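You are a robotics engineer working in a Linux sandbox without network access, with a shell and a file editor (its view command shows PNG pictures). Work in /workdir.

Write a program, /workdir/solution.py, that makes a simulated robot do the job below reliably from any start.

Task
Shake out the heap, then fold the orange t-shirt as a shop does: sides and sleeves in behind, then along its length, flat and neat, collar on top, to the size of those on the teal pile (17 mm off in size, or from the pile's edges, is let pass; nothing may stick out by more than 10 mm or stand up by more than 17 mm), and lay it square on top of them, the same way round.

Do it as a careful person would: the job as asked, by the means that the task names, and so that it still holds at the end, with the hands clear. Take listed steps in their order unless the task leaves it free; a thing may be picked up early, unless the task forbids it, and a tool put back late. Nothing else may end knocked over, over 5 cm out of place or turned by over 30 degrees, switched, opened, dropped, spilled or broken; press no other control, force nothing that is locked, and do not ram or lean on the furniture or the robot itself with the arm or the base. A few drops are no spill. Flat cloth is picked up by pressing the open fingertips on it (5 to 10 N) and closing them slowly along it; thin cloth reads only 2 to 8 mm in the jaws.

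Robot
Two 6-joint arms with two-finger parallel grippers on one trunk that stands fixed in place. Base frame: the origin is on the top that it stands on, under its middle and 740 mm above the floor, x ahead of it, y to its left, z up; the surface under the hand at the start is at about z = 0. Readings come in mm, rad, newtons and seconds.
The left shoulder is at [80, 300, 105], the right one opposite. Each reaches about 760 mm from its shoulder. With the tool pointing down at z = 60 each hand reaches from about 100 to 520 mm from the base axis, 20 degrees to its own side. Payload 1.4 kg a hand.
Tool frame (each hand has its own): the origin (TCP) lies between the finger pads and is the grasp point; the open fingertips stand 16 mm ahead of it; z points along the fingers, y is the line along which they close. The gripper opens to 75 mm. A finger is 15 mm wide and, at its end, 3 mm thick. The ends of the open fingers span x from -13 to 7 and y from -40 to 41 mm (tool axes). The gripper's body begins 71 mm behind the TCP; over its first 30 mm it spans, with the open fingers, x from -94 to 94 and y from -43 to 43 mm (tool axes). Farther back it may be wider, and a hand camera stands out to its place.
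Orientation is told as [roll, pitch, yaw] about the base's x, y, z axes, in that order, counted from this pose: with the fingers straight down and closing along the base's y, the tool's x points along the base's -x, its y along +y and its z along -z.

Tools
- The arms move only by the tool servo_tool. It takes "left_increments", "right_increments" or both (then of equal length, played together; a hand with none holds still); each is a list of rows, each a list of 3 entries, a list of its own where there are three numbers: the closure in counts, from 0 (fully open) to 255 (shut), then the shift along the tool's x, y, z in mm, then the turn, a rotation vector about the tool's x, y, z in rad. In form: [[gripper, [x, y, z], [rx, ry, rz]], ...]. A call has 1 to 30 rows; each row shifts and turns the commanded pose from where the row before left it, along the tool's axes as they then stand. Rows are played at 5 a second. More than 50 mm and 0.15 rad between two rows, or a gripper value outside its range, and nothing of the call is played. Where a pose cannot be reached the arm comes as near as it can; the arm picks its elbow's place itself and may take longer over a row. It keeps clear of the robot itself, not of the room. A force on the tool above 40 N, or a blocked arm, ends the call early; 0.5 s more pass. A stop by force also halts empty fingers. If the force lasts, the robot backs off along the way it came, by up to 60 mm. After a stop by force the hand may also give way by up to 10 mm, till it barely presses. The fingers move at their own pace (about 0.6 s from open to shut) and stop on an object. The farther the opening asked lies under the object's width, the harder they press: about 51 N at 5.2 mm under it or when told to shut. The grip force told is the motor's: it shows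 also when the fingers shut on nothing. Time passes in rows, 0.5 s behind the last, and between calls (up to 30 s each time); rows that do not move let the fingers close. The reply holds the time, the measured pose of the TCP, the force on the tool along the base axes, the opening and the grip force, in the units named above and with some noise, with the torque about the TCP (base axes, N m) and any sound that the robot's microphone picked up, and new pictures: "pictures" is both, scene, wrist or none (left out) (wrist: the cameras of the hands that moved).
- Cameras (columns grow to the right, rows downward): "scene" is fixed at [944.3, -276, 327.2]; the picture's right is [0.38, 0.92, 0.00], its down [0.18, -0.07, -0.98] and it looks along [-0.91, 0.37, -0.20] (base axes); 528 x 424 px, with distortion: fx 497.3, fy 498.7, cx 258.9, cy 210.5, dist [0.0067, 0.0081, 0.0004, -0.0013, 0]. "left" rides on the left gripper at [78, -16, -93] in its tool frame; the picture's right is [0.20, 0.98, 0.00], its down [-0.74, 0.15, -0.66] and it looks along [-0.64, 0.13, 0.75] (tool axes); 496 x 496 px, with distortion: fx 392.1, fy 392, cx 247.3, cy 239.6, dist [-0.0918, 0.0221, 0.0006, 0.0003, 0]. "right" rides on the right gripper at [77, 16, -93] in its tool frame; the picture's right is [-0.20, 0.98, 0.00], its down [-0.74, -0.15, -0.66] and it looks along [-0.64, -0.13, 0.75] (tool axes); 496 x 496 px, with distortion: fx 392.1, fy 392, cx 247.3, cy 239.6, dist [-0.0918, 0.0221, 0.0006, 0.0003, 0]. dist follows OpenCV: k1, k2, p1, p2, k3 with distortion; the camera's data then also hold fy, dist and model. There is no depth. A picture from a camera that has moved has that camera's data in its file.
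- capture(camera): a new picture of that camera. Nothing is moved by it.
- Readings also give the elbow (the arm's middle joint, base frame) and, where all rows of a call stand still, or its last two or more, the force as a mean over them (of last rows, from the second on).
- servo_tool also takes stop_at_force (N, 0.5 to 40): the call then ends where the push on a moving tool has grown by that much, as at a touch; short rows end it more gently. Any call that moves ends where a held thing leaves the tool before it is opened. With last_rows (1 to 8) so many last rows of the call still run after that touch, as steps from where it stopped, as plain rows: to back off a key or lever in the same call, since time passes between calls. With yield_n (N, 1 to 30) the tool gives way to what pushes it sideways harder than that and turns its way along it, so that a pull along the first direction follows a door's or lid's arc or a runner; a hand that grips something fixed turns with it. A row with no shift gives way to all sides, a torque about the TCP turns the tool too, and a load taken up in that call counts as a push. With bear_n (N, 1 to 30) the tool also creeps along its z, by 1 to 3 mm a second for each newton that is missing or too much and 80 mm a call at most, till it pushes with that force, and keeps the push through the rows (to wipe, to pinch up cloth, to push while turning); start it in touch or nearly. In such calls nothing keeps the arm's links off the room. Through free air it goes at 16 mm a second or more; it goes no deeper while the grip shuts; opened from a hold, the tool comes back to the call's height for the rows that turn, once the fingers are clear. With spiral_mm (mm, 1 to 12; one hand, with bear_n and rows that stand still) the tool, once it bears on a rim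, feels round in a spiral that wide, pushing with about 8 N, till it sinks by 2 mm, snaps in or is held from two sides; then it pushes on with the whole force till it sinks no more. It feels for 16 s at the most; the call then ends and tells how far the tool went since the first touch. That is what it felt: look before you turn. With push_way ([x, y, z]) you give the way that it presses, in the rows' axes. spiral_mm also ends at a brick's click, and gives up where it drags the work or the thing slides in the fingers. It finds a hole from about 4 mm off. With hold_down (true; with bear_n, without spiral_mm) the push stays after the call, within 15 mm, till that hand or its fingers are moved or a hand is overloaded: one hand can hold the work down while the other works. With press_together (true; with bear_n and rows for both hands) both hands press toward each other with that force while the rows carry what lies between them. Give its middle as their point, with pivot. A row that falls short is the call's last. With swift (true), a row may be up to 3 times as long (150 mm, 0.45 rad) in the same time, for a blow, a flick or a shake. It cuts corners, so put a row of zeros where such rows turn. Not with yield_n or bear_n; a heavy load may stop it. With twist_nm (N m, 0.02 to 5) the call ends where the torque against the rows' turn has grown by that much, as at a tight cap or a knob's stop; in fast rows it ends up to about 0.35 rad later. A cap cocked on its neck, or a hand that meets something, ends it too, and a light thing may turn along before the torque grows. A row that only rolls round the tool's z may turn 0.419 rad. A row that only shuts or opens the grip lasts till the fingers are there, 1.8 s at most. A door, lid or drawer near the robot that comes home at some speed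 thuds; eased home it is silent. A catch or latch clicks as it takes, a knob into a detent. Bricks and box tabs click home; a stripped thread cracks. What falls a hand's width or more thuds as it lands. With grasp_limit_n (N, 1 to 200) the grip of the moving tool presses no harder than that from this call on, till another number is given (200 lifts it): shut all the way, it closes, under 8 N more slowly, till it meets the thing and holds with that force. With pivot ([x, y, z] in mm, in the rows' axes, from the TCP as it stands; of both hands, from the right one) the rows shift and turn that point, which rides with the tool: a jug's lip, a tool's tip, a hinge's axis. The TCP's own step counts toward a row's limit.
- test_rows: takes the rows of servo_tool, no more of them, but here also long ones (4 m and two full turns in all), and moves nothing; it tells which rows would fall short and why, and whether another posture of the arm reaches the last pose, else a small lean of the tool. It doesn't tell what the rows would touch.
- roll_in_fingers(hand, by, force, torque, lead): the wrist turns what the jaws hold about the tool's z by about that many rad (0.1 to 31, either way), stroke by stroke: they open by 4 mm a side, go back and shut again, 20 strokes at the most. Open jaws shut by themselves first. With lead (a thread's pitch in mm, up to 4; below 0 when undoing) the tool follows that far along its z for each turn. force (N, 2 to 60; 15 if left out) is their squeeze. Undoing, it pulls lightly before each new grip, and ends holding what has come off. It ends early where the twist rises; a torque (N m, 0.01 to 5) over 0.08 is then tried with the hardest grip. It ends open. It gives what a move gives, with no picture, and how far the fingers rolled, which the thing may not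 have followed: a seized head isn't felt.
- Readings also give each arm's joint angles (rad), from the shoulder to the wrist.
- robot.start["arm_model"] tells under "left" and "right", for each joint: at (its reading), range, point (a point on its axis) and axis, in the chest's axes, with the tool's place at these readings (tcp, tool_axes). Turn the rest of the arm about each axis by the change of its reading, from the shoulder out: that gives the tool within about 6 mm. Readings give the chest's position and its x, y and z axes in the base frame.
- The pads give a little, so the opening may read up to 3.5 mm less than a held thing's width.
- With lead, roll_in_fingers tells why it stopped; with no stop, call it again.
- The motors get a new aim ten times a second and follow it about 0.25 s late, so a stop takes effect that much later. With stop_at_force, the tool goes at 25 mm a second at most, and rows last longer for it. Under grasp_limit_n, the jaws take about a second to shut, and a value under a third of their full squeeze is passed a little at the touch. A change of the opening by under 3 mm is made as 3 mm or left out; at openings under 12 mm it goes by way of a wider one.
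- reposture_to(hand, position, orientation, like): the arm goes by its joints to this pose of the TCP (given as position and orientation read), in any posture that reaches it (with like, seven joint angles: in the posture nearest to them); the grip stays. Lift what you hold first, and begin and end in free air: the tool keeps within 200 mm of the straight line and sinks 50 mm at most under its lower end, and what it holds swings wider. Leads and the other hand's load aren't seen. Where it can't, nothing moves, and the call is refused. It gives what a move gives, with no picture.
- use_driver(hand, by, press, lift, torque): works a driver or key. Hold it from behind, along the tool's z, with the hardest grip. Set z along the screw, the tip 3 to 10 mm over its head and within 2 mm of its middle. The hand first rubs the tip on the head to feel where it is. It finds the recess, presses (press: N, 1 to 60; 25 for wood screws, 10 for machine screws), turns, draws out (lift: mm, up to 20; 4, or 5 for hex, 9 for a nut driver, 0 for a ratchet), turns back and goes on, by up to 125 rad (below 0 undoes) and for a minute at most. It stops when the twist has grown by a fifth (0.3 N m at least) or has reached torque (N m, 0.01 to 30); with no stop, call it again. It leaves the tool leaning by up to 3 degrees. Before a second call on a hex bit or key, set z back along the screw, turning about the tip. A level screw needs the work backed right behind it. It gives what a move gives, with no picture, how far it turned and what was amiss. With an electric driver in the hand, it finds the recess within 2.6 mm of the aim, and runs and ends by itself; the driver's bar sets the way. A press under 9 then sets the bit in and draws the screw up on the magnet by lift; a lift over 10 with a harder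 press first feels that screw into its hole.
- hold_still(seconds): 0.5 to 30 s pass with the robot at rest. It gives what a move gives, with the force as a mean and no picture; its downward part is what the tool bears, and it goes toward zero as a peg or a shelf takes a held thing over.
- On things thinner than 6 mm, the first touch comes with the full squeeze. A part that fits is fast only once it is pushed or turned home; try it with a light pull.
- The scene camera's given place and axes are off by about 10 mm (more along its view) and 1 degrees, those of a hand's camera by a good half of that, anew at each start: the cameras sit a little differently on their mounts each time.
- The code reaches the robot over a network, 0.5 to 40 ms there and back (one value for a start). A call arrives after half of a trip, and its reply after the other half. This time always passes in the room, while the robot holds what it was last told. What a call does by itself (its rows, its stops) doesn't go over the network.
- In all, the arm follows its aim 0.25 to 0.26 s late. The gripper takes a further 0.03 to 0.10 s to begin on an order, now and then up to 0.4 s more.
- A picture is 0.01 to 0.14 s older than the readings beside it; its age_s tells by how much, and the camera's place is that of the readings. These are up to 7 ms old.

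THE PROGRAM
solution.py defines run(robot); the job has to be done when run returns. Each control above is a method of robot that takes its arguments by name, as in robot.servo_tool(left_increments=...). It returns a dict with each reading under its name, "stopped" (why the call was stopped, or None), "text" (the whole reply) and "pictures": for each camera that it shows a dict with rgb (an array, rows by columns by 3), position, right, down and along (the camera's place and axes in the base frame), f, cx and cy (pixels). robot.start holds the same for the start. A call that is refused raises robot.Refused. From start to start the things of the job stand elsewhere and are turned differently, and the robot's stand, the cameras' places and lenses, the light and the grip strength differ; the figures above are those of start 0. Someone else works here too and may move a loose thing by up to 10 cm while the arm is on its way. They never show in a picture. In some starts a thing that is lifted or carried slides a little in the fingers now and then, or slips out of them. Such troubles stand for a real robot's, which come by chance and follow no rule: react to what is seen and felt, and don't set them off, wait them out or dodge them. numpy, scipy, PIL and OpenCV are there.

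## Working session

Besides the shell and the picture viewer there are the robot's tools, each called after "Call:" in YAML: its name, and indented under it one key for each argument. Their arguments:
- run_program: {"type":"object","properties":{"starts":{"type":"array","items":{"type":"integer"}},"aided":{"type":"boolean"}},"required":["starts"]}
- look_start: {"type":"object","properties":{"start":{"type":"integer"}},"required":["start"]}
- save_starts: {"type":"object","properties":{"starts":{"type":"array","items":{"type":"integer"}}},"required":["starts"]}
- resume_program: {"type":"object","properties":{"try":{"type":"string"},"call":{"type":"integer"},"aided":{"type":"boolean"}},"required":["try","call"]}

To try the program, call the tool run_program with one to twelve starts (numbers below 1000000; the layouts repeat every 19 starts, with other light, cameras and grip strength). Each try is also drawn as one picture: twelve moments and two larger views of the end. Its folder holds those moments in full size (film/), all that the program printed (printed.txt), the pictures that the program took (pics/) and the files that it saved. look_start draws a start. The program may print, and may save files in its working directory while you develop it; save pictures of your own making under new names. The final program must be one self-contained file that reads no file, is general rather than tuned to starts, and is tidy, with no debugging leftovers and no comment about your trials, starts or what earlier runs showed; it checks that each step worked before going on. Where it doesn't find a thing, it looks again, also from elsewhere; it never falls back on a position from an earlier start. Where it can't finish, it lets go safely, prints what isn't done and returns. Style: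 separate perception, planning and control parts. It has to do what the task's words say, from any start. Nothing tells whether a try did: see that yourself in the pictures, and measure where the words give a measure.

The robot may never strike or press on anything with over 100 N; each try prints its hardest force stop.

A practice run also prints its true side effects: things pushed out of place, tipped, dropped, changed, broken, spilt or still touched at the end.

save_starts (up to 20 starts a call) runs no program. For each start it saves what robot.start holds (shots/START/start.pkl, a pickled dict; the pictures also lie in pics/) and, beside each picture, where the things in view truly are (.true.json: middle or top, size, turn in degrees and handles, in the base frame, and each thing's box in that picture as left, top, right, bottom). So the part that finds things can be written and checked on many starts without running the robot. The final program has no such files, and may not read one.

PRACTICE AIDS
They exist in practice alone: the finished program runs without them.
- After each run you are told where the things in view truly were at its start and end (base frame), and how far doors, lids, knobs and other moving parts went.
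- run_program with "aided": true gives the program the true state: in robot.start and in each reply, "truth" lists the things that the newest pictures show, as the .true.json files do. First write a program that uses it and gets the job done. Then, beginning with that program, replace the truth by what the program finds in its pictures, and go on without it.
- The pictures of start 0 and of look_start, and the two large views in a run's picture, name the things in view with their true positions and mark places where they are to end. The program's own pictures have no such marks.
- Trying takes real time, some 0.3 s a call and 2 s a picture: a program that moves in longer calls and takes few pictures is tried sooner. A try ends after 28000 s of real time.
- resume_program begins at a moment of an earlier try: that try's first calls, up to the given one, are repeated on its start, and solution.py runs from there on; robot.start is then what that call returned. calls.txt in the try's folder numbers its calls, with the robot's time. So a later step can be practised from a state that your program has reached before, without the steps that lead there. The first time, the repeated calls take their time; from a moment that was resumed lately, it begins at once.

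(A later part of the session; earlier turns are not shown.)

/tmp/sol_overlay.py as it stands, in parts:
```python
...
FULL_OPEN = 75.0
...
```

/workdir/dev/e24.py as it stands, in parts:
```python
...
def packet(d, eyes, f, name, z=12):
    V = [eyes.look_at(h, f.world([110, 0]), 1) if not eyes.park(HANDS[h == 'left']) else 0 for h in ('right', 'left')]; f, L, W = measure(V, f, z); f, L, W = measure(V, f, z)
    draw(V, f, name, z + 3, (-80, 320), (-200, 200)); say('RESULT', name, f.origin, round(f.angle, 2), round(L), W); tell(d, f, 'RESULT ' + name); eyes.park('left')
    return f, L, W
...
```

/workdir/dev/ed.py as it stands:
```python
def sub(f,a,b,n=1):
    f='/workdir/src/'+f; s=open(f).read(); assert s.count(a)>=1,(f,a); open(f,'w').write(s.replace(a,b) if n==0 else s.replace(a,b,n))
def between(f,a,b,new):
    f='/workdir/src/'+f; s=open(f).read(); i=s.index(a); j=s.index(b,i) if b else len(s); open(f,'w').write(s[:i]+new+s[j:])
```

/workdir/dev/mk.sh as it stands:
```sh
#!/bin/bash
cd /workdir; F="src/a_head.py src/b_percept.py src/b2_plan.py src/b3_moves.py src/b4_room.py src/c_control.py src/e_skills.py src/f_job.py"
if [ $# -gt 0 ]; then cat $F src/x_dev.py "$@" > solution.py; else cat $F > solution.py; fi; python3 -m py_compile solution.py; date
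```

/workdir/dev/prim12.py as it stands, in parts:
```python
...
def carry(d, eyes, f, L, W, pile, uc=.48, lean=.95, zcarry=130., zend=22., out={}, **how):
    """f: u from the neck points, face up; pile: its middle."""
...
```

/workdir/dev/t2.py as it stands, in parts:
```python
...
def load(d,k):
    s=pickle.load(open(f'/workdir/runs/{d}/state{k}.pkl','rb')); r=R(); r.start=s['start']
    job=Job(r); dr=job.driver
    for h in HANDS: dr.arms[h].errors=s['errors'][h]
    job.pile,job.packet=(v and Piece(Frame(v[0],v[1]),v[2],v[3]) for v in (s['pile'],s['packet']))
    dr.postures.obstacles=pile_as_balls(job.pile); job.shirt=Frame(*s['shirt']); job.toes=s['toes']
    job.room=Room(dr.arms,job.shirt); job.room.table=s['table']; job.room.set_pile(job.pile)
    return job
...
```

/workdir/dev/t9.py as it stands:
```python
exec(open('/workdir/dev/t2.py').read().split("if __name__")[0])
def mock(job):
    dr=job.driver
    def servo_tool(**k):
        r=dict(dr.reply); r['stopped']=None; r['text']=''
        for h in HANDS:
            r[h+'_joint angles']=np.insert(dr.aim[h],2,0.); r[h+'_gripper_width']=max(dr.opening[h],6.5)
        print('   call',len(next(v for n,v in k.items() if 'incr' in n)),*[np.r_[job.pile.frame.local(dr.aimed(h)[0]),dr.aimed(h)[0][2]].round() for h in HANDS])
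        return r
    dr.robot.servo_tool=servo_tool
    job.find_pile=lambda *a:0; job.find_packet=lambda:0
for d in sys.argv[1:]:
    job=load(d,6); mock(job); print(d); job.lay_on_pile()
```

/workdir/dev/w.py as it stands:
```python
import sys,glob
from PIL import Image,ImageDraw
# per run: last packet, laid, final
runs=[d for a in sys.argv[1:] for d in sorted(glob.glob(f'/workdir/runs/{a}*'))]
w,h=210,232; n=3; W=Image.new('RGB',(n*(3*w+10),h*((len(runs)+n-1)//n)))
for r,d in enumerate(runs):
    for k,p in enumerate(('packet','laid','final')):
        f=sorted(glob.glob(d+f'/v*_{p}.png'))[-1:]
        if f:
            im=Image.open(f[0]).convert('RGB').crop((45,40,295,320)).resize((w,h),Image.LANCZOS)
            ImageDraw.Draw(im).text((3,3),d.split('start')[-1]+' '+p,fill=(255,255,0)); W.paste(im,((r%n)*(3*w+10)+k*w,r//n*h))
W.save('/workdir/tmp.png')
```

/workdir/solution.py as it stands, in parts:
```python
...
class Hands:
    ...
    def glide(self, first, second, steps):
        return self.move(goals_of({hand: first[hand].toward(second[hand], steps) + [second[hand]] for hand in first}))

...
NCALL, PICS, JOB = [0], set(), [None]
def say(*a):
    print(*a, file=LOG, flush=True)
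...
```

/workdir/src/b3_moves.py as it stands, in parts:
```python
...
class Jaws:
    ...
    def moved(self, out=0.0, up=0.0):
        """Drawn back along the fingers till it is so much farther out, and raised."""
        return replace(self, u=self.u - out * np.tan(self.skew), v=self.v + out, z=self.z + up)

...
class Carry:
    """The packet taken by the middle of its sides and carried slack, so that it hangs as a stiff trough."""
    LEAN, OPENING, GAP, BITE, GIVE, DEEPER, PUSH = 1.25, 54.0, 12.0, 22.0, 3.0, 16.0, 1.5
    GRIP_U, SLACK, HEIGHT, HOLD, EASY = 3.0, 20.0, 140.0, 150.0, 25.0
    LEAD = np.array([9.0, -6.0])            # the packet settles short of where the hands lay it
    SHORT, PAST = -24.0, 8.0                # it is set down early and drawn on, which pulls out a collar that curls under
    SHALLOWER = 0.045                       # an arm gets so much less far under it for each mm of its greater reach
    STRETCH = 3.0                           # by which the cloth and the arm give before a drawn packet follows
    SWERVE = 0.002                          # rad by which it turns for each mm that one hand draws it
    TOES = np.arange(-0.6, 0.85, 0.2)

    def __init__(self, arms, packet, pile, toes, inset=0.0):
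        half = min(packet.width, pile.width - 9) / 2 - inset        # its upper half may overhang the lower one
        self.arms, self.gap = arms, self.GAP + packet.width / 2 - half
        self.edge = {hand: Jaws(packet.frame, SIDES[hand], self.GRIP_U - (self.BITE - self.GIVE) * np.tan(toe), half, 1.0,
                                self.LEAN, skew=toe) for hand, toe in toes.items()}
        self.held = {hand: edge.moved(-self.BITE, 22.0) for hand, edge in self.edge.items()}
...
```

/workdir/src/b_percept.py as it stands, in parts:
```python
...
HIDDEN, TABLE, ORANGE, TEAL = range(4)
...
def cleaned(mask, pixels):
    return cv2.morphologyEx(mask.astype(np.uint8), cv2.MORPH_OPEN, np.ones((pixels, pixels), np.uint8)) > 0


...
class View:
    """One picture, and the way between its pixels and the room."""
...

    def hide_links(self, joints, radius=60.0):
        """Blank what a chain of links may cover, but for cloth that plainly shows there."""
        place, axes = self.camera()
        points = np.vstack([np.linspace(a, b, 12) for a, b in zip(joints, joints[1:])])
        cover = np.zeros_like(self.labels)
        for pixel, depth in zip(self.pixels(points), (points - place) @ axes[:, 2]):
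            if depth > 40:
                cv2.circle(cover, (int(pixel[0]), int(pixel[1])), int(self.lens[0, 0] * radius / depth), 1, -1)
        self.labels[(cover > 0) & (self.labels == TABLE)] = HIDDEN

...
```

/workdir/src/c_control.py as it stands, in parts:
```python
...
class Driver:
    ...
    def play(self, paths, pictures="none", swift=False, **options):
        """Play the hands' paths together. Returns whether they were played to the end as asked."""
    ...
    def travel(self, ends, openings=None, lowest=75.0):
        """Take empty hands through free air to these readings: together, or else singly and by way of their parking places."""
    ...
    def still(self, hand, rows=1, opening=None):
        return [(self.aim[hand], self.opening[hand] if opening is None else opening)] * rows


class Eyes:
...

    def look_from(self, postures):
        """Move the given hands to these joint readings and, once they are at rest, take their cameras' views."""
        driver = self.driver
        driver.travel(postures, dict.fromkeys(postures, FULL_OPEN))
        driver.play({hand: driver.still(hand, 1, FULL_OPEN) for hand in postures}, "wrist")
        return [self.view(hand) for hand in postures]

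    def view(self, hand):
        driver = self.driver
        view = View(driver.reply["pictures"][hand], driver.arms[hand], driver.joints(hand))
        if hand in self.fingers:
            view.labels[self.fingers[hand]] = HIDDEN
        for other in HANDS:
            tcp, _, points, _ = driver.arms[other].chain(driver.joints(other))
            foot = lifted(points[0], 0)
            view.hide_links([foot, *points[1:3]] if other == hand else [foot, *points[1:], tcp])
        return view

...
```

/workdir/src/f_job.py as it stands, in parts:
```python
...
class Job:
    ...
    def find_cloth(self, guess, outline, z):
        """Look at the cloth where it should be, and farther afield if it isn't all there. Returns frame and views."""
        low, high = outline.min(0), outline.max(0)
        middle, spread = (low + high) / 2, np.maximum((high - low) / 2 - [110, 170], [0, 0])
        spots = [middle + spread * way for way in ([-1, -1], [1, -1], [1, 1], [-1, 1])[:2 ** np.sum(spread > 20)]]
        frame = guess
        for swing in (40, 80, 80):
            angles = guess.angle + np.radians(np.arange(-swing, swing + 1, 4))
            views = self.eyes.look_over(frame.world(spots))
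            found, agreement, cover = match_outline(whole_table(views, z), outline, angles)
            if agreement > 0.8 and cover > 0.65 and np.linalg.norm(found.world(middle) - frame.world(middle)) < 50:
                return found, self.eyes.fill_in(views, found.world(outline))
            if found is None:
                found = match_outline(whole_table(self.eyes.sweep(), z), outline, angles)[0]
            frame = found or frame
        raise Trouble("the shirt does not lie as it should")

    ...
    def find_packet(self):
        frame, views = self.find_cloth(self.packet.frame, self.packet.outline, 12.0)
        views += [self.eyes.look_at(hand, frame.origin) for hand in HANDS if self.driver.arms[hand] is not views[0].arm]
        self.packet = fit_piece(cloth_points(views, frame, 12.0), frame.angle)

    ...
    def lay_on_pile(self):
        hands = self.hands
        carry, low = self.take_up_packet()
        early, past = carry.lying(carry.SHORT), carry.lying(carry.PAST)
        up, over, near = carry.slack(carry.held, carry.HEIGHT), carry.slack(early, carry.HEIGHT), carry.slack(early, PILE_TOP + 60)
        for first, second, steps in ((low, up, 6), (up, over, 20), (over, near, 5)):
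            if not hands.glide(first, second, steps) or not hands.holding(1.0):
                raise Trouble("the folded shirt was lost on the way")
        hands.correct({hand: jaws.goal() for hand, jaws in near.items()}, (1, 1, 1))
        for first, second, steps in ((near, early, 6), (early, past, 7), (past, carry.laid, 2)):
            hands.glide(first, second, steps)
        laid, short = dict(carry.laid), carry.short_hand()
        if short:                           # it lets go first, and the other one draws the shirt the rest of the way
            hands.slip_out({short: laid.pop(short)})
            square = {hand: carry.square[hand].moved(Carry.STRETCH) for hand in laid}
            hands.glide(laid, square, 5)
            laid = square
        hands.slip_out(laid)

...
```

```bash
cd /workdir; cp -r src src_bak_ctx14; cat > /tmp/ed1.py <<'EOF'
exec(open('/workdir/dev/ed.py').read())
sub('b_percept.py','''    def hide_links(self''','''    def agrees_with(self, other):
        """Whether the cloth shows at the same place in both pictures."""
        mine, theirs = (view.labels >= ORANGE for view in (self, other))
        return cleaned(mine != theirs, 3).sum() < 100 + 0.004 * mine.sum()

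    def hide_links(self''')
between('c_control.py','    def look_from(self','    def view(self','''    def look_from(self, postures):
        """Move the given hands to these joint readings and take their cameras' views.

        A picture taken while the arm still twitches is misplaced, so two in a row have to agree.
        """
        driver, views = self.driver, []
        driver.travel(postures, dict.fromkeys(postures, FULL_OPEN))
        for _ in range(4):
            driver.play({hand: driver.still(hand, 1, FULL_OPEN) for hand in postures}, "wrist")
            before, views = views, [self.view(hand) for hand in postures]
            if before and all(map(View.agrees_with, before, views)):
                break
        return views

''')
sub('f_job.py','self.find_cloth(self.packet.frame, self.packet.outline, 12.0)','self.find_cloth(self.packet.frame, 0.95 * self.pile.outline, 12.0)')
sub('f_job.py','for swing in (40, 80, 80):','for swing, least in ((40, 0.8), (80, 0.8), (80, 0.7)):')
sub('f_job.py','if agreement > 0.8 and cover > 0.65 and','if agreement > least and cover > 0.8 * least and')
sub('b3_moves.py','LEAD = np.array([9.0, -6.0])','LEAD = np.array([6.5, -6.0])')
sub('b3_moves.py','STRETCH = 3.0 ','STRETCH = 0.0 ')
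sub('b3_moves.py','SWERVE = 0.002 ','SWERVE = 0.003 ')
sub('b3_moves.py','''    STRETCH = 0.0                           # by which the cloth and the arm give before a drawn packet follows
''','')
sub('f_job.py','carry.square[hand].moved(Carry.STRETCH)','carry.square[hand]')
EOF
python3 /tmp/ed1.py; dev/mk.sh; cat > dev/t13.py <<'EOF'
import json
exec(open('/workdir/dev/t2.py').read().split("if __name__")[0])
V=[]
for f in sorted(glob.glob('/workdir/runs/062_start79/pics/*_right.png'))[-5:]:
    pic=json.load(open(f[:-4]+'.json')); pic['rgb']=cv2.imread(f)[...,::-1].copy(); V.append(View(pic))
for a,b in zip(V,V[1:]): print(a.agrees_with(b), cleaned((a.labels>=ORANGE)!=(b.labels>=ORANGE),3).sum(),(a.labels>=ORANGE).sum())
EOF
python3 dev/t13.py; python3 dev/t9.py 055_start88 | tail -5; grep -n "short" -A6 src/f_job.py | sed -n 1,20p; cat src/b2_plan.py; python3 dev/layouts.py
```

```text
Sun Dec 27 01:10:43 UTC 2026
False 20388 58613
True 0 79098
True 0 79149
True 0 79233
   call 8 [ 3. 25. 63.] [ 23. -97.  63.]
   call 3 [-4. 27. 60.] [ 15. -95.  60.]
   call 11 [-4. 27. 60.] [  26. -139.  148.]
   call 6 [ 6. 59. 60.] [  26. -139.  148.]
   call 11 [-27.  90. 148.] [  26. -139.  148.]
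260:        laid, short = dict(carry.laid), carry.short_hand()
261:        if short:                           # it lets go first, and the other one draws the shirt the rest of the way
262:            hands.slip_out({short: laid.pop(short)})
263-            square = {hand: carry.square[hand] for hand in laid}
264-            hands.glide(laid, square, 5)
265-            laid = square
266-        hands.slip_out(laid)
267-
268-    def finish(self):


# ---------------------------------------------------------------- planning: postures

TOOL_X, TOOL_Y, TOOL_Z = np.eye(3)


def bounded_step(normal, gradient, low, high):
    """The step toward a quadratic cost's minimum; one by one, parts that would pass a bound are held at it."""
    step, free = np.zeros(len(gradient)), np.ones(len(gradient), bool)
    while free.any():
        step[free] = -np.linalg.solve(normal[free][:, free], gradient[free] + normal[free][:, ~free] @ step[~free])
        over = np.maximum(low - step, step - high)
        if over.max() <= 0:
            break
        worst = over.argmax()
        step[worst], free[worst] = np.clip(step[worst], low[worst], high[worst]), False
    return step


@dataclass
class Goal:
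    """A place for the fingertips, and wishes: (tool axis, way it should point, weight in mm per rad)."""
    tip: np.ndarray
    wishes: list
    opening: float = 0.0
    firm: tuple = (5.0, 5.0, 5.0)

    def shifted(self, offset):
        return replace(self, tip=self.tip + offset)

    def flipped(self):
        """The same goal with the two fingers changed over."""
        return replace(self, wishes=[(axis * [-1, -1, 1], way, weight) for axis, way, weight in self.wishes])


class Body:
    """An arm at given readings as a set of balls, with how the joints move them."""
    HAND = np.array([[-44, 0, -140], [-44, 0, -90], [-60, 22, -85], [-60, -22, -85], [-20, 0, -35],
                     [30, 0, -110], [78, 0, -93], [0, 0, 5]], float)
    RADII = np.array([45, 45, 65, 62, 36, 36, 44, 62, 40, 40, 40, 45, 45, 45, 45, 35, 35, 22, 15, 30, 12.0])
    MOVED = np.arange(6) < np.array([0, 0, 0, 1, 2, 2, 2, 2, 3, 3, 3, 3, 4] + [6] * 8)[:, None]
    BASE, WRIST = slice(0, 7), slice(12, None)
    WIDE = RADII + 40 * np.isin(np.arange(len(RADII)), (7, 8, 9))      # the other arm gives the elbow more room

    def __init__(self, arm, q):
        tcp, tool, points, axes = chain = arm.chain(q)
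        rotation, shift = arm.correction(arm.posture(q, chain))
        self.tip, self.tool = rotation @ (tcp + tool @ TIP) + shift, rotation @ tool
        foot, forearm = lifted(arm.foot, 0), points[3] - points[2]
        share = np.array([[0.25], [0.5], [0.75], [1.0]])
        self.balls = np.vstack([foot + [[0, -70, 0], [0, 70, 0], [0, 0, 35]], points[1],
                                points[1] + share * (points[2] - points[1]),
                                points[2] + share * forearm + (1 - share) * 55 * unit(cross(forearm, axes[2])),
                                points[4], tcp + self.HAND @ tool.T])
        self.heights = self.balls @ rotation[2] + shift[2]
        self.motion = cross(axes, self.balls[:, None] - points) * self.MOVED[..., None]
        self.tip_motion, self.axes = cross(axes, self.tip - points), axes


class Postures:
    """Finds joint readings that meet goals and keep clear of the robot, the table and the pile."""
    POLE = np.array([[14 - 0.084 * z, 0, z, 30] for z in range(0, 560, 40)])
    ARM_GAP, TABLE_GAP, JOINT_GAP, FINGER = 38.0, 6.0, 0.1, 20.0

    def __init__(self, arms, body_gap=18.0):
        self.arms, self.body_gap, self.obstacles = arms, body_gap, np.zeros((0, 4))
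        self.reach = 102.0 + body_gap, 800.0

    def terms(self, bodies, goals):
        """Weighted misfits and their slopes by both arms' joints; the hard ones and the soft ones."""
        hard, soft = [], []

        def add(kind, misfit, weight, **slopes_by_hand):
            slope = np.zeros((len(misfit), 12))
            for name, block in slopes_by_hand.items():
                slope[:, 6 * HANDS.index(name):][:, :6] = block
            kind.append(weight * np.c_[misfit, slope])

        def too_near(first, radii, second, gap):
            offset = first[:, None] - second[:, :3]
            distance = np.linalg.norm(offset, axis=2)
            short = distance - radii[:, None] - second[:, 3] - gap
            i, j = np.nonzero(short < 0)
            return i, j, short[i, j], (offset[i, j] / distance[i, j, None])[:, None]

        for hand, goal in goals.items():
            body = bodies[hand]
            add(hard, body.tip - goal.tip, np.c_[list(goal.firm)], **{hand: body.tip_motion.T})
            for axis, way, weight in goal.wishes:
                now = body.tool @ axis
                add(soft, now - way, weight, **{hand: cross(body.axes, now).T})
            balls, radii, motion = (part[Body.WRIST] for part in (body.balls, Body.RADII, body.motion))
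            i, j, short, way = too_near(balls, radii, np.c_[body.balls, Body.RADII][Body.BASE], self.body_gap)
            add(hard, short, 3, **{hand: ((motion[i] - body.motion[j]) * way).sum(2)})
            i, _, short, way = too_near(body.balls[4:], Body.RADII[4:], self.POLE, self.body_gap)
            add(hard, short, 3, **{hand: (body.motion[4:][i] * way).sum(2)})
            i, _, short, way = too_near(balls[:-1], radii[:-1], self.obstacles, self.TABLE_GAP)
            add(hard, short, 3, **{hand: (motion[i] * way).sum(2)})
            if goal.tip[2] < PILE_TOP:
                fingers = body.tip + np.outer([1, -1], body.tool[:, 1]) * goal.opening / 2
                _, _, short, way = too_near(fingers, np.full(2, self.FINGER), self.obstacles, self.TABLE_GAP)
                add(hard, short, 3, **{hand: (body.tip_motion * way).sum(2)})
            short = (body.heights - Body.RADII)[Body.WRIST][:-1] - self.TABLE_GAP
            add(hard, short[short < 0], 3, **{hand: motion[:-1][short < 0, :, 2]})
        if len(bodies) == 2:
            left, right = bodies["left"], bodies["right"]
            i, j, short, way = too_near(left.balls, Body.WIDE, np.c_[right.balls, Body.WIDE], self.ARM_GAP)
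            add(hard, short, 3, left=(left.motion[i] * way).sum(2), right=-(right.motion[j] * way).sum(2))
        return np.vstack(hard), np.vstack([np.zeros((0, 13))] + soft)

    def solve(self, goals, start, rounds=25, stay=6.0):
        """Readings near the start that meet the goals, how far they miss (about mm), and the wishes' cost.

        Hands that have a start but no goal stand still and are kept clear of.
        """
        moving = [hand for hand in HANDS if hand in goals]
        columns = 1 + np.flatnonzero(np.repeat([hand in goals for hand in HANDS], 6))
        low, high = (np.vstack([self.arms[hand].limits for hand in moving]) + [self.JOINT_GAP, -self.JOINT_GAP]).T
        first = np.concatenate([start[hand] for hand in moving])
        bodies = {hand: Body(self.arms[hand], q) for hand, q in start.items() if hand not in goals}
        q, best, damping = np.clip(first, low, high), None, 400.0
        for _ in range(rounds):
            bodies.update({hand: Body(self.arms[hand], part) for hand, part in zip(moving, q.reshape(-1, 6))})
            hard, soft = self.terms(bodies, goals)
            cost = hard[:, 0] @ hard[:, 0] + soft[:, 0] @ soft[:, 0] + stay ** 2 * (q - first) @ (q - first)
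            if best is None or cost < best[0]:
                settled = best is not None and damping < 1000 and best[0] - cost < 0.01 * cost + 0.02
                best, damping = (cost, q, hard, soft), damping / 3
                if settled:
                    break
            else:
                damping = damping * 6 + 300
            _, q, hard, soft = best
            terms = np.vstack([hard, soft])
            slope = terms[:, columns]
            change = bounded_step(slope.T @ slope + (damping + stay ** 2) * np.eye(len(q)),
                                  slope.T @ terms[:, 0] + stay ** 2 * (q - first), low - q, high - q)
            q = q + change * min(1.0, 0.35 / max(np.abs(change).max(), 1e-9))
        _, q, hard, soft = best
        return {**start, **dict(zip(moving, q.reshape(-1, 6)))}, np.linalg.norm(hard[:, 0]) / 3, np.linalg.norm(soft[:, 0])

    def cleared(self, hand, q):
        """These readings, changed only as far as it takes to keep the arm clear."""
        goal = Goal(self.arms[hand].true_pose(q)[0], [], firm=(0.1, 0.1, 0.1))
        return self.solve({hand: goal}, {hand: q}, stay=40.0)[0][hand]

    def follow(self, courses, start):
        """Paths along the hands' lists of goals, with the worst miss and the worst cost on the way."""
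        paths, q, miss, cost = {hand: [] for hand in courses}, start, 0.0, 0.0
        for goals in zip(*courses.values()):
            q, this_miss, this_cost = self.solve(dict(zip(courses, goals)), q)
            miss, cost = max(miss, this_miss), max(cost, this_cost)
            for hand, goal in zip(courses, goals):
                paths[hand].append((q[hand], goal.opening))
        return paths, miss, cost

    def search(self, courses, limit=300.0):
        """The best way to begin these courses: its cost, its readings, and the hands that do it flipped.

        A hand that has no course is taken to be parked.
        """
        options, best = {}, (np.inf, None, ())
        for hand, course in courses.items():
            options[hand] = self.beginnings(hand, course, limit)
            if not options[hand]:
                return best
        for choice in sorted(itertools.product(*options.values()), key=lambda parts: max(p[0] for p in parts)):
            if max(part[0] for part in choice) < best[0]:
                start = {**dict.fromkeys(HANDS, Arm.PARK), **{hand: part[1] for hand, part in zip(courses, choice)}}
                flipped = [hand for hand, part in zip(courses, choice) if part[2]]
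                paths, miss, cost = self.follow({hand: [goal.flipped() if hand in flipped else goal for goal in course]
                                                 for hand, course in courses.items()}, start)
                if 10 * miss + cost < best[0]:
                    best = 10 * miss + cost, {hand: path[0][0] for hand, path in paths.items()}, flipped
        return best

    def beginnings(self, hand, course, limit=300.0):
        """Ways for one hand alone to begin a course: (cost, readings, flipped)."""
        arm, first, found = self.arms[hand], course[0], []
        if not all(self.reach[0] < np.linalg.norm(goal.tip[:2] - arm.foot) < self.reach[1] for goal in course):
            return found
        rough = replace(first, wishes=[wish for wish in first.wishes if not wish[0][:2].any()])
        q = self.solve({hand: rough}, {hand: arm.seed(first.tip, 0.0)}, stay=1.0)[0][hand]
        _, tool, _, axes = arm.chain(q)
        for flipped in (False, True):
            goals = [goal.flipped() if flipped else goal for goal in course]
            axis, way, _ = next(wish for wish in goals[0].wishes if not wish[0][2])
            roll = wrap(q[5] + np.arctan2(cross(tool @ axis, way) @ axes[5], (tool @ axis) @ way))
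            if abs(roll) < 2.7:
                start, miss, cost = self.solve({hand: goals[0]}, {hand: np.r_[q[:5], roll]}, 40, stay=1.0)
                if 10 * miss + cost < limit:
                    _, miss, cost = self.follow({hand: goals}, start)
                    found.append((10 * miss + cost, start[hand], flipped))
        return [option for option in found if option[0] < limit]

    def transit(self, ends, start, lowest):
        """Paths through free air to the end readings: evenly by the joints, bent round what is in the way."""
        paths, miss, q = {hand: [] for hand in ends}, 0.0, dict(start)
        count = int(max(np.abs(ends[hand] - start[hand]).max() for hand in ends) / 0.25) + 1
        for left in range(count, 1, -1):
            q.update({hand: q[hand] + (ends[hand] - q[hand]) / left for hand in ends})
            tips = {hand: self.arms[hand].true_pose(q[hand])[0] for hand in ends}
            goals = {hand: Goal(lifted(tip, max(tip[2], lowest)), [], firm=(0.1, 0.1, 5.0 * (tip[2] < lowest) + 0.1))
                     for hand, tip in tips.items()}
            q, this_miss, _ = self.solve(goals, q, stay=40.0)
            miss = max(miss, this_miss)
            for hand in ends:
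                paths[hand].append(q[hand])
        return {hand: paths[hand] + [ends[hand]] for hand in ends}, miss
 0 neck [88. 53.] ang   -12 | pile [335. 462.]  -14 collar 251 fold 408 left 391 right 262 | R collar 807 fold 830 left 904 right 717
 1 neck [ 99. -95.] ang     3 | pile [360. 358.]  -18 collar 213 fold 409 left 361 right 273 | R collar 719 fold 745 left 817 right 630
 2 neck [ 85. -32.] ang     2 | pile [337. 416.]  -14 collar 220 fold 398 left 364 right 255 | R collar 762 fold 790 left 861 right 675
 3 neck [ 256. -502.] ang    45 | pile [250.  57.]   42 collar 336 fold 321 left 215 right 402 | R collar 300 fold 513 left 445 right 383
 4 neck [ 88. -35.] ang     1 | pile [257. 483.]  -19 collar 238 fold 338 left 355 right 191 | R collar 825 fold 806 left 901 right 714
 5 neck [74.  0.] ang     2 | pile [352. 366.]    2 collar 189 fold 412 left 330 right 297 | R collar 686 fold 783 left 813 right 644
 6 neck [ 94. -74.] ang     0 | pile [396. 424.]   -1 collar 255 fold 466 left 402 right 336 | R collar 759 fold 851 left 885 right 713
 7 neck [73. 37.] ang    -5 | pile [357. 452.]  -11 collar 254 fold 429 left 399 right 285 | R collar 796 fold 837 left 901 right 716
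 8 neck [98. 29.] ang    -9 | pile [388. 449.]  -24 collar 297 fold 444 left 435 right 297 | R collar 826 fold 825 left 912 right 724
 9 neck [75. 24.] ang    -4 | pile [272. 439.]   35 collar 140 fold 367 left 268 right 273 | R collar 684 fold 860 left 831 right 713
10 neck [  95. -104.] ang     9 | pile [302. 387.]  -27 collar 197 fold 345 left 332 right 199 | R collar 752 fold 722 left 822 right 635
11 neck [ 98. -86.] ang    -0 | pile [375. 354.]   20 collar 208 fold 432 left 317 right 349 | R collar 649 fold 811 left 794 right 664
12 neck [92. 14.] ang    -6 | pile [400. 511.]  -17 collar 336 fold 483 left 475 right 335 | R collar 875 fold 898 left 973 right 786
13 neck [102. -46.] ang    -5 | pile [292. 377.]  -12 collar 157 fold 348 left 303 right 213 | R collar 711 fold 738 left 809 right 622
14 neck [ 131. -165.] ang     3 | pile [386. 287.]    8 collar 215 fold 439 left 323 right 355 | R collar 610 fold 746 left 749 right 599
15 neck [ 83. -57.] ang     4 | pile [339. 419.]   32 collar 192 fold 416 left 303 right 331 | R collar 683 fold 865 left 831 right 719
16 neck [ 354. -511.] ang    58 | pile [219.  76.]   60 collar 338 fold 250 left 193 right 362 | R collar 295 fold 522 left 430 right 407
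17 neck [79. -3.] ang     1 | pile [344. 417.]  -18 collar 232 fold 401 left 375 right 256 | R collar 772 fold 787 left 865 right 677
18 neck [ 343. -491.] ang    55 | pile [215.  96.]   41 collar 287 fold 273 left 163 right 350 | R collar 329 fold 529 left 476 right 391
```

```bash
cd /workdir; cat > /tmp/ed2.py <<'EOF'
exec(open('/workdir/dev/ed.py').read())
sub('f_job.py','''            square = {hand: carry.square[hand] for hand in laid}
            hands.glide(laid, square, 5)
            laid = square
''','''            hands.glide(laid, carry.square, 5)
            laid = {hand: carry.square[hand] for hand in laid}
''')
EOF
python3 /tmp/ed2.py; dev/mk.sh; python3 dev/t9.py 055_start88 | tail -4; cp solution.py sol_v2_tidy.py; cat > dev/e40.py <<'EOF'
_agrees = View.agrees_with
def agrees(a, b):
    r = _agrees(a, b)
    if not r: say('R   UNSTEADY', NCALL[0], cleaned((a.labels >= ORANGE) != (b.labels >= ORANGE), 3).sum(), (a.labels >= ORANGE).sum())
    return r
View.agrees_with = agrees
EOF
dev/mk.sh dev/e40.py
```

```text
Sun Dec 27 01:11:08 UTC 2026
   call 3 [-4. 27. 60.] [ 15. -95.  60.]
   call 11 [-4. 27. 60.] [  26. -139.  148.]
   call 6 [ 6. 59. 60.] [  26. -139.  148.]
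   call 11 [-27.  90. 148.] [  26. -139.  148.]
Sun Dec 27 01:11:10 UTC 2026
```

Call:
run_program:
  starts: [107,108,109,110,111,112,113,114,115,116,117,118]
  aided: true

```text
start 107: the program ran to its end; ended at 516 s after 268 calls; force stops 0; side effects: none; picture: runs/063_start107/film.png
truly, at the start (base frame, mm): orange t-shirt middle [294.0, -8.0, 2.0], its own corners (two of the hem, then the upper outer ends) [[543.0, 131.0, 2.0], [505.0, -200.0, 2.0], [152.0, -246.0, 3.0], [208.0, 255.0, 3.0]], the middle of its top edge [92.0, 14.0, 2.0], 100% lying open; folded teal t-shirt middle [400.0, 511.0, 31.0], turned 73.0 degrees; folded teal t-shirt middle [390.0, 510.0, 10.0], turned 71.0 degrees
truly, at the end (base frame, mm): orange t-shirt middle [412.0, 499.0, 54.0], its own corners (two of the hem, then the upper outer ends) [[317.0, 460.0, 47.0], [353.0, 581.0, 48.0], [361.0, 448.0, 64.0], [434.0, 505.0, 46.0]], the middle of its top edge [305.0, 548.0, 43.0], 26% lying open; folded teal t-shirt middle [400.0, 511.0, 31.0], turned 73.0 degrees; folded teal t-shirt middle [390.0, 510.0, 10.0], turned 71.0 degrees
The shirt lies on the pile, 228 by 186 mm; its edges are at most 6 mm off the pile's.

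start 108: the program ran to its end; ended at 538 s after 295 calls; force stops 0; side effects: none; picture: runs/063_start108/film.png
truly, at the start (base frame, mm): orange t-shirt middle [304.0, -64.0, 2.0], its own corners (two of the hem, then the upper outer ends) [[549.0, 81.0, 2.0], [520.0, -251.0, 2.0], [167.0, -306.0, 3.0], [212.0, 197.0, 3.0]], the middle of its top edge [102.0, -46.0, 2.0], 100% lying open; folded teal t-shirt middle [292.0, 377.0, 31.0], turned 78.0 degrees; folded teal t-shirt middle [282.0, 378.0, 10.0], turned 75.0 degrees
truly, at the end (base frame, mm): orange t-shirt middle [304.0, 366.0, 54.0], its own corners (two of the hem, then the upper outer ends) [[219.0, 333.0, 47.0], [263.0, 451.0, 48.0], [243.0, 317.0, 58.0], [310.0, 404.0, 51.0]], the middle of its top edge [192.0, 398.0, 43.0], 27% lying open; folded teal t-shirt middle [292.0, 377.0, 31.0], turned 78.0 degrees
The shirt lies on the pile, 234 by 184 mm; its edges are at most 6 mm off the pile's.

start 109: the program ran to its end; ended at 658 s after 335 calls; force stops 0; side effects: none; picture: runs/063_start109/film.png
truly, at the start (base frame, mm): orange t-shirt middle [334.0, -156.0, 2.0], its own corners (two of the hem, then the upper outer ends) [[558.0, 21.0, 2.0], [573.0, -312.0, 2.0], [231.0, -414.0, 3.0], [208.0, 91.0, 3.0]], the middle of its top edge [131.0, -165.0, 2.0], 100% lying open; folded teal t-shirt middle [386.0, 287.0, 31.0], turned 98.0 degrees; folded teal t-shirt middle [375.0, 277.0, 10.0], turned 95.0 degrees
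truly, at the end (base frame, mm): orange t-shirt middle [400.0, 290.0, 54.0], its own corners (two of the hem, then the upper outer ends) [[339.0, 216.0, 47.0], [320.0, 334.0, 47.0], [365.0, 226.0, 64.0], [386.0, 337.0, 57.0]], the middle of its top edge [286.0, 275.0, 43.0], 26% lying open; folded teal t-shirt middle [386.0, 287.0, 31.0], turned 98.0 degrees; folded teal t-shirt middle [375.0, 277.0, 10.0], turned 95.0 degrees
The shirt lies on the pile, 226 by 184 mm; its edges are at most 8 mm off the pile's.

start 110: the program ran to its end; ended at 483 s after 261 calls; force stops 0; side effects: none; picture: runs/063_start110/film.png
truly, at the start (base frame, mm): orange t-shirt middle [285.0, -42.0, 2.0], its own corners (two of the hem, then the upper outer ends) [[504.0, 140.0, 2.0], [528.0, -192.0, 2.0], [188.0, -302.0, 3.0], [152.0, 201.0, 3.0]], the middle of its top edge [83.0, -57.0, 2.0], 100% lying open; folded teal t-shirt middle [339.0, 419.0, 31.0], turned 122.0 degrees; folded teal t-shirt middle [334.0, 414.0, 10.0], turned 119.0 degrees
truly, at the end (base frame, mm): orange t-shirt middle [353.0, 425.0, 54.0], its own corners (two of the hem, then the upper outer ends) [[331.0, 322.0, 48.0], [257.0, 443.0, 47.0], [331.0, 357.0, 61.0], [379.0, 428.0, 47.0]], the middle of its top edge [252.0, 368.0, 43.0], 28% lying open; folded teal t-shirt middle [339.0, 419.0, 31.0], turned 122.0 degrees; folded teal t-shirt middle [334.0, 414.0, 10.0], turned 119.0 degrees
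The shirt lies on the pile, 232 by 201 mm; its edges are at most 6 mm off the pile's.

start 111: the program ran to its end; ended at 764 s after 357 calls; force stops 0; side effects: none; picture: runs/063_start111/film.png
truly, at the start (base frame, mm): orange t-shirt middle [463.0, -340.0, 2.0], its own corners (two of the hem, then the upper outer ends) [[446.0, -55.0, 2.0], [727.0, -233.0, 2.0], [614.0, -572.0, 3.0], [188.0, -301.0, 3.0]], the middle of its top edge [354.0, -511.0, 2.0], 100% lying open; folded teal t-shirt middle [219.0, 76.0, 31.0], turned 150.0 degrees; folded teal t-shirt middle [221.0, 60.0, 10.0], turned 147.0 degrees
truly, at the end (base frame, mm): orange t-shirt middle [227.0, 90.0, 54.0], its own corners (two of the hem, then the upper outer ends) [[245.0, 6.0, 47.0], [144.0, 57.0, 47.0], [240.0, 38.0, 59.0], [244.0, 117.0, 47.0]], the middle of its top edge [170.0, -11.0, 43.0], 27% lying open; folded teal t-shirt middle [219.0, 76.0, 31.0], turned 150.0 degrees; folded teal t-shirt middle [221.0, 60.0, 10.0], turned 147.0 degrees
The shirt lies on the pile, 231 by 198 mm; its edges are at most 6 mm off the pile's.

start 112: the program ran to its end; ended at 486 s after 260 calls; force stops 0; side effects: none; picture: runs/063_start112/film.png
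truly, at the start (base frame, mm): orange t-shirt middle [282.0, -1.0, 2.0], its own corners (two of the hem, then the upper outer ends) [[512.0, 167.0, 2.0], [515.0, -165.0, 2.0], [169.0, -254.0, 3.0], [165.0, 250.0, 3.0]], the middle of its top edge [79.0, -3.0, 2.0], 100% lying open; folded teal t-shirt middle [344.0, 417.0, 31.0], turned 72.0 degrees; folded teal t-shirt middle [335.0, 415.0, 10.0], turned 69.0 degrees
truly, at the end (base frame, mm): orange t-shirt middle [357.0, 410.0, 55.0], its own corners (two of the hem, then the upper outer ends) [[274.0, 379.0, 49.0], [321.0, 479.0, 48.0], [298.0, 372.0, 66.0], [369.0, 435.0, 47.0]], the middle of its top edge [246.0, 448.0, 43.0], 27% lying open; folded teal t-shirt middle [344.0, 417.0, 31.0], turned 72.0 degrees; folded teal t-shirt middle [335.0, 415.0, 10.0], turned 69.0 degrees
The shirt lies on the pile, 228 by 188 mm; its edges are at most 3 mm off the pile's.

start 113: the program ran to its end; ended at 726 s after 339 calls; force stops 0; side effects: none; picture: runs/063_start113/film.png
truly, at the start (base frame, mm): orange t-shirt middle [458.0, -324.0, 2.0], its own corners (two of the hem, then the upper outer ends) [[452.0, -39.0, 2.0], [727.0, -227.0, 2.0], [601.0, -562.0, 3.0], [185.0, -276.0, 3.0]], the middle of its top edge [343.0, -491.0, 2.0], 100% lying open; folded teal t-shirt middle [215.0, 96.0, 31.0], turned 131.0 degrees; folded teal t-shirt middle [208.0, 89.0, 10.0], turned 128.0 degrees
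truly, at the end (base frame, mm): orange t-shirt middle [227.0, 102.0, 55.0], its own corners (two of the hem, then the upper outer ends) [[214.0, 20.0, 47.0], [134.0, 112.0, 48.0], [222.0, 28.0, 64.0], [231.0, 118.0, 46.0]], the middle of its top edge [148.0, 12.0, 43.0], 26% lying open; folded teal t-shirt middle [215.0, 96.0, 31.0], turned 131.0 degrees; folded teal t-shirt middle [208.0, 89.0, 10.0], turned 128.0 degrees
The shirt lies on the pile, 236 by 182 mm; its edges are at most 8 mm off the pile's.

start 114: the program ran to its end; ended at 565 s after 298 calls; force stops 0; side effects: none; picture: runs/063_start114/film.png
truly, at the start (base frame, mm): orange t-shirt middle [287.0, 12.0, 2.0], its own corners (two of the hem, then the upper outer ends) [[547.0, 129.0, 2.0], [481.0, -197.0, 2.0], [124.0, -212.0, 3.0], [225.0, 282.0, 3.0]], the middle of its top edge [88.0, 53.0, 2.0], 100% lying open; folded teal t-shirt middle [335.0, 462.0, 31.0], turned 76.0 degrees; folded teal t-shirt middle [326.0, 462.0, 10.0], turned 74.0 degrees
truly, at the end (base frame, mm): orange t-shirt middle [352.0, 453.0, 54.0], its own corners (two of the hem, then the upper outer ends) [[271.0, 409.0, 47.0], [300.0, 533.0, 47.0], [294.0, 400.0, 58.0], [360.0, 477.0, 47.0]], the middle of its top edge [240.0, 484.0, 43.0], 26% lying open; folded teal t-shirt middle [335.0, 462.0, 31.0], turned 76.0 degrees; folded teal t-shirt middle [326.0, 462.0, 10.0], turned 74.0 degrees
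The shirt lies on the pile, 231 by 182 mm; its edges are at most 5 mm off the pile's.

start 115: the program ran to its end; ended at 526 s after 286 calls; force stops 0; side effects: none; picture: runs/063_start115/film.png
truly, at the start (base frame, mm): orange t-shirt middle [302.0, -85.0, 2.0], its own corners (two of the hem, then the upper outer ends) [[525.0, 92.0, 2.0], [541.0, -241.0, 2.0], [199.0, -343.0, 3.0], [175.0, 161.0, 3.0]], the middle of its top edge [99.0, -95.0, 2.0], 100% lying open; folded teal t-shirt middle [360.0, 358.0, 31.0], turned 72.0 degrees; folded teal t-shirt middle [350.0, 356.0, 10.0], turned 69.0 degrees
truly, at the end (base frame, mm): orange t-shirt middle [372.0, 347.0, 54.0], its own corners (two of the hem, then the upper outer ends) [[288.0, 318.0, 47.0], [334.0, 444.0, 47.0], [314.0, 306.0, 65.0], [380.0, 342.0, 47.0]], the middle of its top edge [265.0, 391.0, 43.0], 28% lying open; folded teal t-shirt middle [360.0, 358.0, 31.0], turned 72.0 degrees; folded teal t-shirt middle [350.0, 356.0, 10.0], turned 69.0 degrees
The shirt lies on the pile, 231 by 188 mm; its edges are at most 4 mm off the pile's.

start 116: the program ran to its end; ended at 493 s after 269 calls; force stops 0; side effects: none; picture: runs/063_start116/film.png
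truly, at the start (base frame, mm): orange t-shirt middle [288.0, -26.0, 2.0], its own corners (two of the hem, then the upper outer ends) [[514.0, 147.0, 2.0], [524.0, -186.0, 2.0], [181.0, -282.0, 3.0], [166.0, 223.0, 3.0]], the middle of its top edge [85.0, -32.0, 2.0], 100% lying open; folded teal t-shirt middle [337.0, 416.0, 31.0], turned 76.0 degrees; folded teal t-shirt middle [328.0, 416.0, 10.0], turned 73.0 degrees
truly, at the end (base frame, mm): orange t-shirt middle [350.0, 409.0, 54.0], its own corners (two of the hem, then the upper outer ends) [[265.0, 362.0, 47.0], [294.0, 490.0, 47.0], [292.0, 371.0, 65.0], [355.0, 425.0, 46.0]], the middle of its top edge [237.0, 436.0, 43.0], 27% lying open; folded teal t-shirt middle [337.0, 416.0, 31.0], turned 76.0 degrees; folded teal t-shirt middle [328.0, 416.0, 10.0], turned 73.0 degrees
The shirt lies on the pile, 230 by 195 mm; its edges are at most 5 mm off the pile's.

start 117: the program ran to its end; ended at 787 s after 360 calls; force stops 0; side effects: none; picture: runs/063_start117/film.png
truly, at the start (base frame, mm): orange t-shirt middle [399.0, -358.0, 2.0], its own corners (two of the hem, then the upper outer ends) [[443.0, -76.0, 2.0], [680.0, -310.0, 2.0], [498.0, -617.0, 3.0], [138.0, -262.0, 3.0]], the middle of its top edge [256.0, -502.0, 2.0], 100% lying open; folded teal t-shirt middle [250.0, 57.0, 31.0], turned 132.0 degrees; folded teal t-shirt middle [243.0, 50.0, 10.0], turned 130.0 degrees
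truly, at the end (base frame, mm): orange t-shirt middle [267.0, 66.0, 55.0], its own corners (two of the hem, then the upper outer ends) [[258.0, -11.0, 47.0], [191.0, 83.0, 47.0], [254.0, -9.0, 61.0], [307.0, 83.0, 56.0]], the middle of its top edge [177.0, -17.0, 43.0], 27% lying open; folded teal t-shirt middle [250.0, 57.0, 31.0], turned 133.0 degrees; folded teal t-shirt middle [243.0, 50.0, 10.0], turned 130.0 degrees
The shirt lies on the pile, 231 by 190 mm; its edges are at most 3 mm off the pile's.

start 118: the program ran to its end; ended at 572 s after 268 calls; force stops 0; side effects: none; picture: runs/063_start118/film.png
truly, at the start (base frame, mm): orange t-shirt middle [291.0, -32.0, 2.0], its own corners (two of the hem, then the upper outer ends) [[520.0, 138.0, 2.0], [525.0, -195.0, 2.0], [180.0, -286.0, 3.0], [172.0, 218.0, 3.0]], the middle of its top edge [88.0, -35.0, 2.0], 100% lying open; folded teal t-shirt middle [257.0, 483.0, 31.0], turned 71.0 degrees; folded teal t-shirt middle [248.0, 481.0, 10.0], turned 69.0 degrees
truly, at the end (base frame, mm): orange t-shirt middle [271.0, 480.0, 55.0], its own corners (two of the hem, then the upper outer ends) [[187.0, 445.0, 47.0], [236.0, 566.0, 47.0], [209.0, 451.0, 61.0], [284.0, 503.0, 47.0]], the middle of its top edge [158.0, 506.0, 43.0], 28% lying open; folded teal t-shirt middle [257.0, 483.0, 31.0], turned 71.0 degrees; folded teal t-shirt middle [248.0, 481.0, 10.0], turned 69.0 degrees
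The shirt lies on the pile, 230 by 194 mm; its edges are at most 2 mm off the pile's.
```

```bash
cd /workdir; python3 dev/fin.py 063; grep -E "UNSTEADY|R FAIL|TEAL|TROUBLE|anchor" runs/063_*/log.txt | cut -c1-200; for d in runs/063_*; do echo $d $(grep -E "R   side |R   nip|R   scoop|R calibrated" $d/log.txt | sed -E 's/R +//; s/\{.*//' | tr '\n' '|'); done; python3 dev/w.py 063
```

```text
107 ['224x176'] [0.8, 0.0] [6.8, 8.6] | F [ -0  -0   0  -3] c(  0  -2) a-0.8 top ['71.0'] ['72.'] []
108 ['228x178'] [0.8, 0.0] [8.1, 8.6] | F [  4   2   0  -5] c( -1  -3) a 3.7 top ['72.0'] ['72.'] []
109 ['226x179'] [0.4, 0.0] [7.1, 8.2] | F [ -2  -1  -6   2] c(  0   4) a-0.0 | F [ -2  -1  -6   2] c(  0   4) a-0.0 top ['74.0', '73.0'] ['75.', '73.5'] []
110 ['227x185'] [0.2, 0.8] [6.5, 6.1] | F [ -0   4   2  10] c(  2   4) a-0.8 top ['72.0'] ['70.5'] []
111 ['232x182'] [0.0, 0.2] [7.0, 8.3] | F [ -3   2   4   5] c(  2   0) a-0.0 | F [ -3   4   4   6] c(  3   1) a-0.0 | F [ -3   4   2   6] c(  3   2) a-0.0 | F [ -2   4   2   6] c(  2   2) a-0.0 top ['77.0', '76.0', '76.0', '75.0'] ['78.', '78.', '76.5', '76.5'] []
112 ['230x178'] [0.8, 0.0] [7.8, 8.0] | F [ -2   2  -5   4] c(  2   4) a 0.8 top ['74.0'] ['73.5'] []
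113 ['229x174'] [0.4, 0.0] [8.8, 8.0] | F [  5   0   8 -12] c( -2 -10) a-3.1 | F [  6   0   6 -14] c( -3 -10) a-1.1 | F [  6   0   6 -14] c( -3 -10) a-1.1 | F [  6   0   4 -12] c( -3  -8) a-2.0 top ['77.0', '75.0', '75.0', '75.0'] ['76.5', '75.', '75.', '73.5'] []
114 ['229x176'] [0.8, 0.0] [7.3, 8.2] | F [ -4   6  -2  -5] c(  6  -1) a 1.6 | F [ -4   6  -4  -4] c(  6   0) a 1.6 top ['76.0', '73.0'] ['75.', '72.'] []
115 ['226x184'] [0.8, 0.0] [7.6, 8.0] | F [  0   2   0  -2] c(  0  -1) a 3.2 top ['72.0'] ['72.'] []
116 ['226x188'] [0.8, 0.0] [7.2, 7.6] | F [  1  -0   4   2] c( -1  -0) a-0.0 top ['73.0'] ['73.5'] []
117 ['236x176'] [0.4, 0.2] [7.9, 8.2] | F [ -1   2   5  -6] c(  1  -6) a-0.0 | F [ -1   2   5  -5] c(  1  -5) a-0.0 | F [ -1   3   5  -4] c(  2  -4) a-0.0 top ['76.0', '76.0', '75.0'] ['76.5', '76.5', '72.'] []
118 ['226x182'] [0.8, -0.2] [7.0, 5.6] | F [ -1   2  -0   5] c(  1   3) a-0.8 top ['74.0'] ['73.5'] []
runs/063_start109/log.txt:R   UNSTEADY 31 650 77211
runs/063_start109/log.txt:R   UNSTEADY 32 649 76868
runs/063_start109/log.txt:R   UNSTEADY 33 429 76964
runs/063_start109/log.txt:R   UNSTEADY 261 242 34299
runs/063_start115/log.txt:R   UNSTEADY 196 8961 38212
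runs/063_start117/log.txt:R   UNSTEADY 43 10304 12875
runs/063_start117/log.txt:R   UNSTEADY 47 13065 76561
runs/063_start117/log.txt:R   UNSTEADY 120 10325 55240
runs/063_start117/log.txt:R   UNSTEADY 194 9417 40551
runs/063_start107 calibrated (94,16,-0.11) 0.32|side True 84.5 -12.5|side True 84.5 -2.5|nip 164 True [3.0, 3.4]|scoop 239 True [6.8, 8.6] |
runs/063_start108 calibrated (102,-45,-0.09) 0.33|side True 84.5 -2.5|side True 80.8 3.3|nip 197 True [3.2, 2.7]|scoop 268 True [8.1, 8.6] |
runs/063_start109 calibrated (132,-168,0.05) 0.32|side True 84.5 -4.5|side True 81.7 2.3|nip 220 True [3.1, 3.7]|scoop 292 True [7.1, 8.2] |
runs/063_start110 calibrated (84,-58,0.07) 0.32|side True 84.5 -2.5|side True 80.8 3.2|nip 163 True [4.2, 4.0]|scoop 234 True [6.5, 6.1] |
runs/063_start111 calibrated (356,-510,1.00) 0.32|side True 84.5 -2.5|side True 80.7 1.3|nip 208 True [3.8, 2.9]|scoop 275 True [7.0, 8.3] |
runs/063_start112 calibrated (80,-2,0.01) 0.34|side True 84.5 -2.5|side True 80.8 1.3|nip 159 True [3.8, 4.0]|scoop 233 True [7.8, 8.0] |
runs/063_start113 calibrated (347,-492,0.97) 0.32|side True 84.5 -2.5|side True 80.7 3.3|nip 184 True [3.0, 3.0]|scoop 258 True [8.8, 8.0] |
runs/063_start114 calibrated (90,53,-0.20) 0.31|side True 84.5 -0.5|side True 79.8 -1.7|nip 184 True [3.1, 3.2]|scoop 256 True [7.3, 8.2] |
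runs/063_start115 calibrated (100,-95,0.05) 0.32|side True 84.5 -2.5|side True 80.8 5.2|nip 189 True [3.1, 3.4]|scoop 259 True [7.6, 8.0] |
runs/063_start116 calibrated (86,-33,0.03) 0.33|side True 84.5 -2.5|side True 80.8 5.2|nip 168 True [3.0, 3.0]|scoop 242 True [7.2, 7.6] |
runs/063_start117 calibrated (258,-503,0.79) 0.33|side True 84.5 -6.5|side True 82.8 1.3|nip 187 True [4.0, 3.4]|scoop 297 True [7.9, 8.2] |
runs/063_start118 calibrated (89,-34,0.01) 0.33|side True 84.5 3.5|side True 77.8 6.3|nip 167 True [3.1, 2.5]|scoop 241 True [7.0, 5.6] |
```

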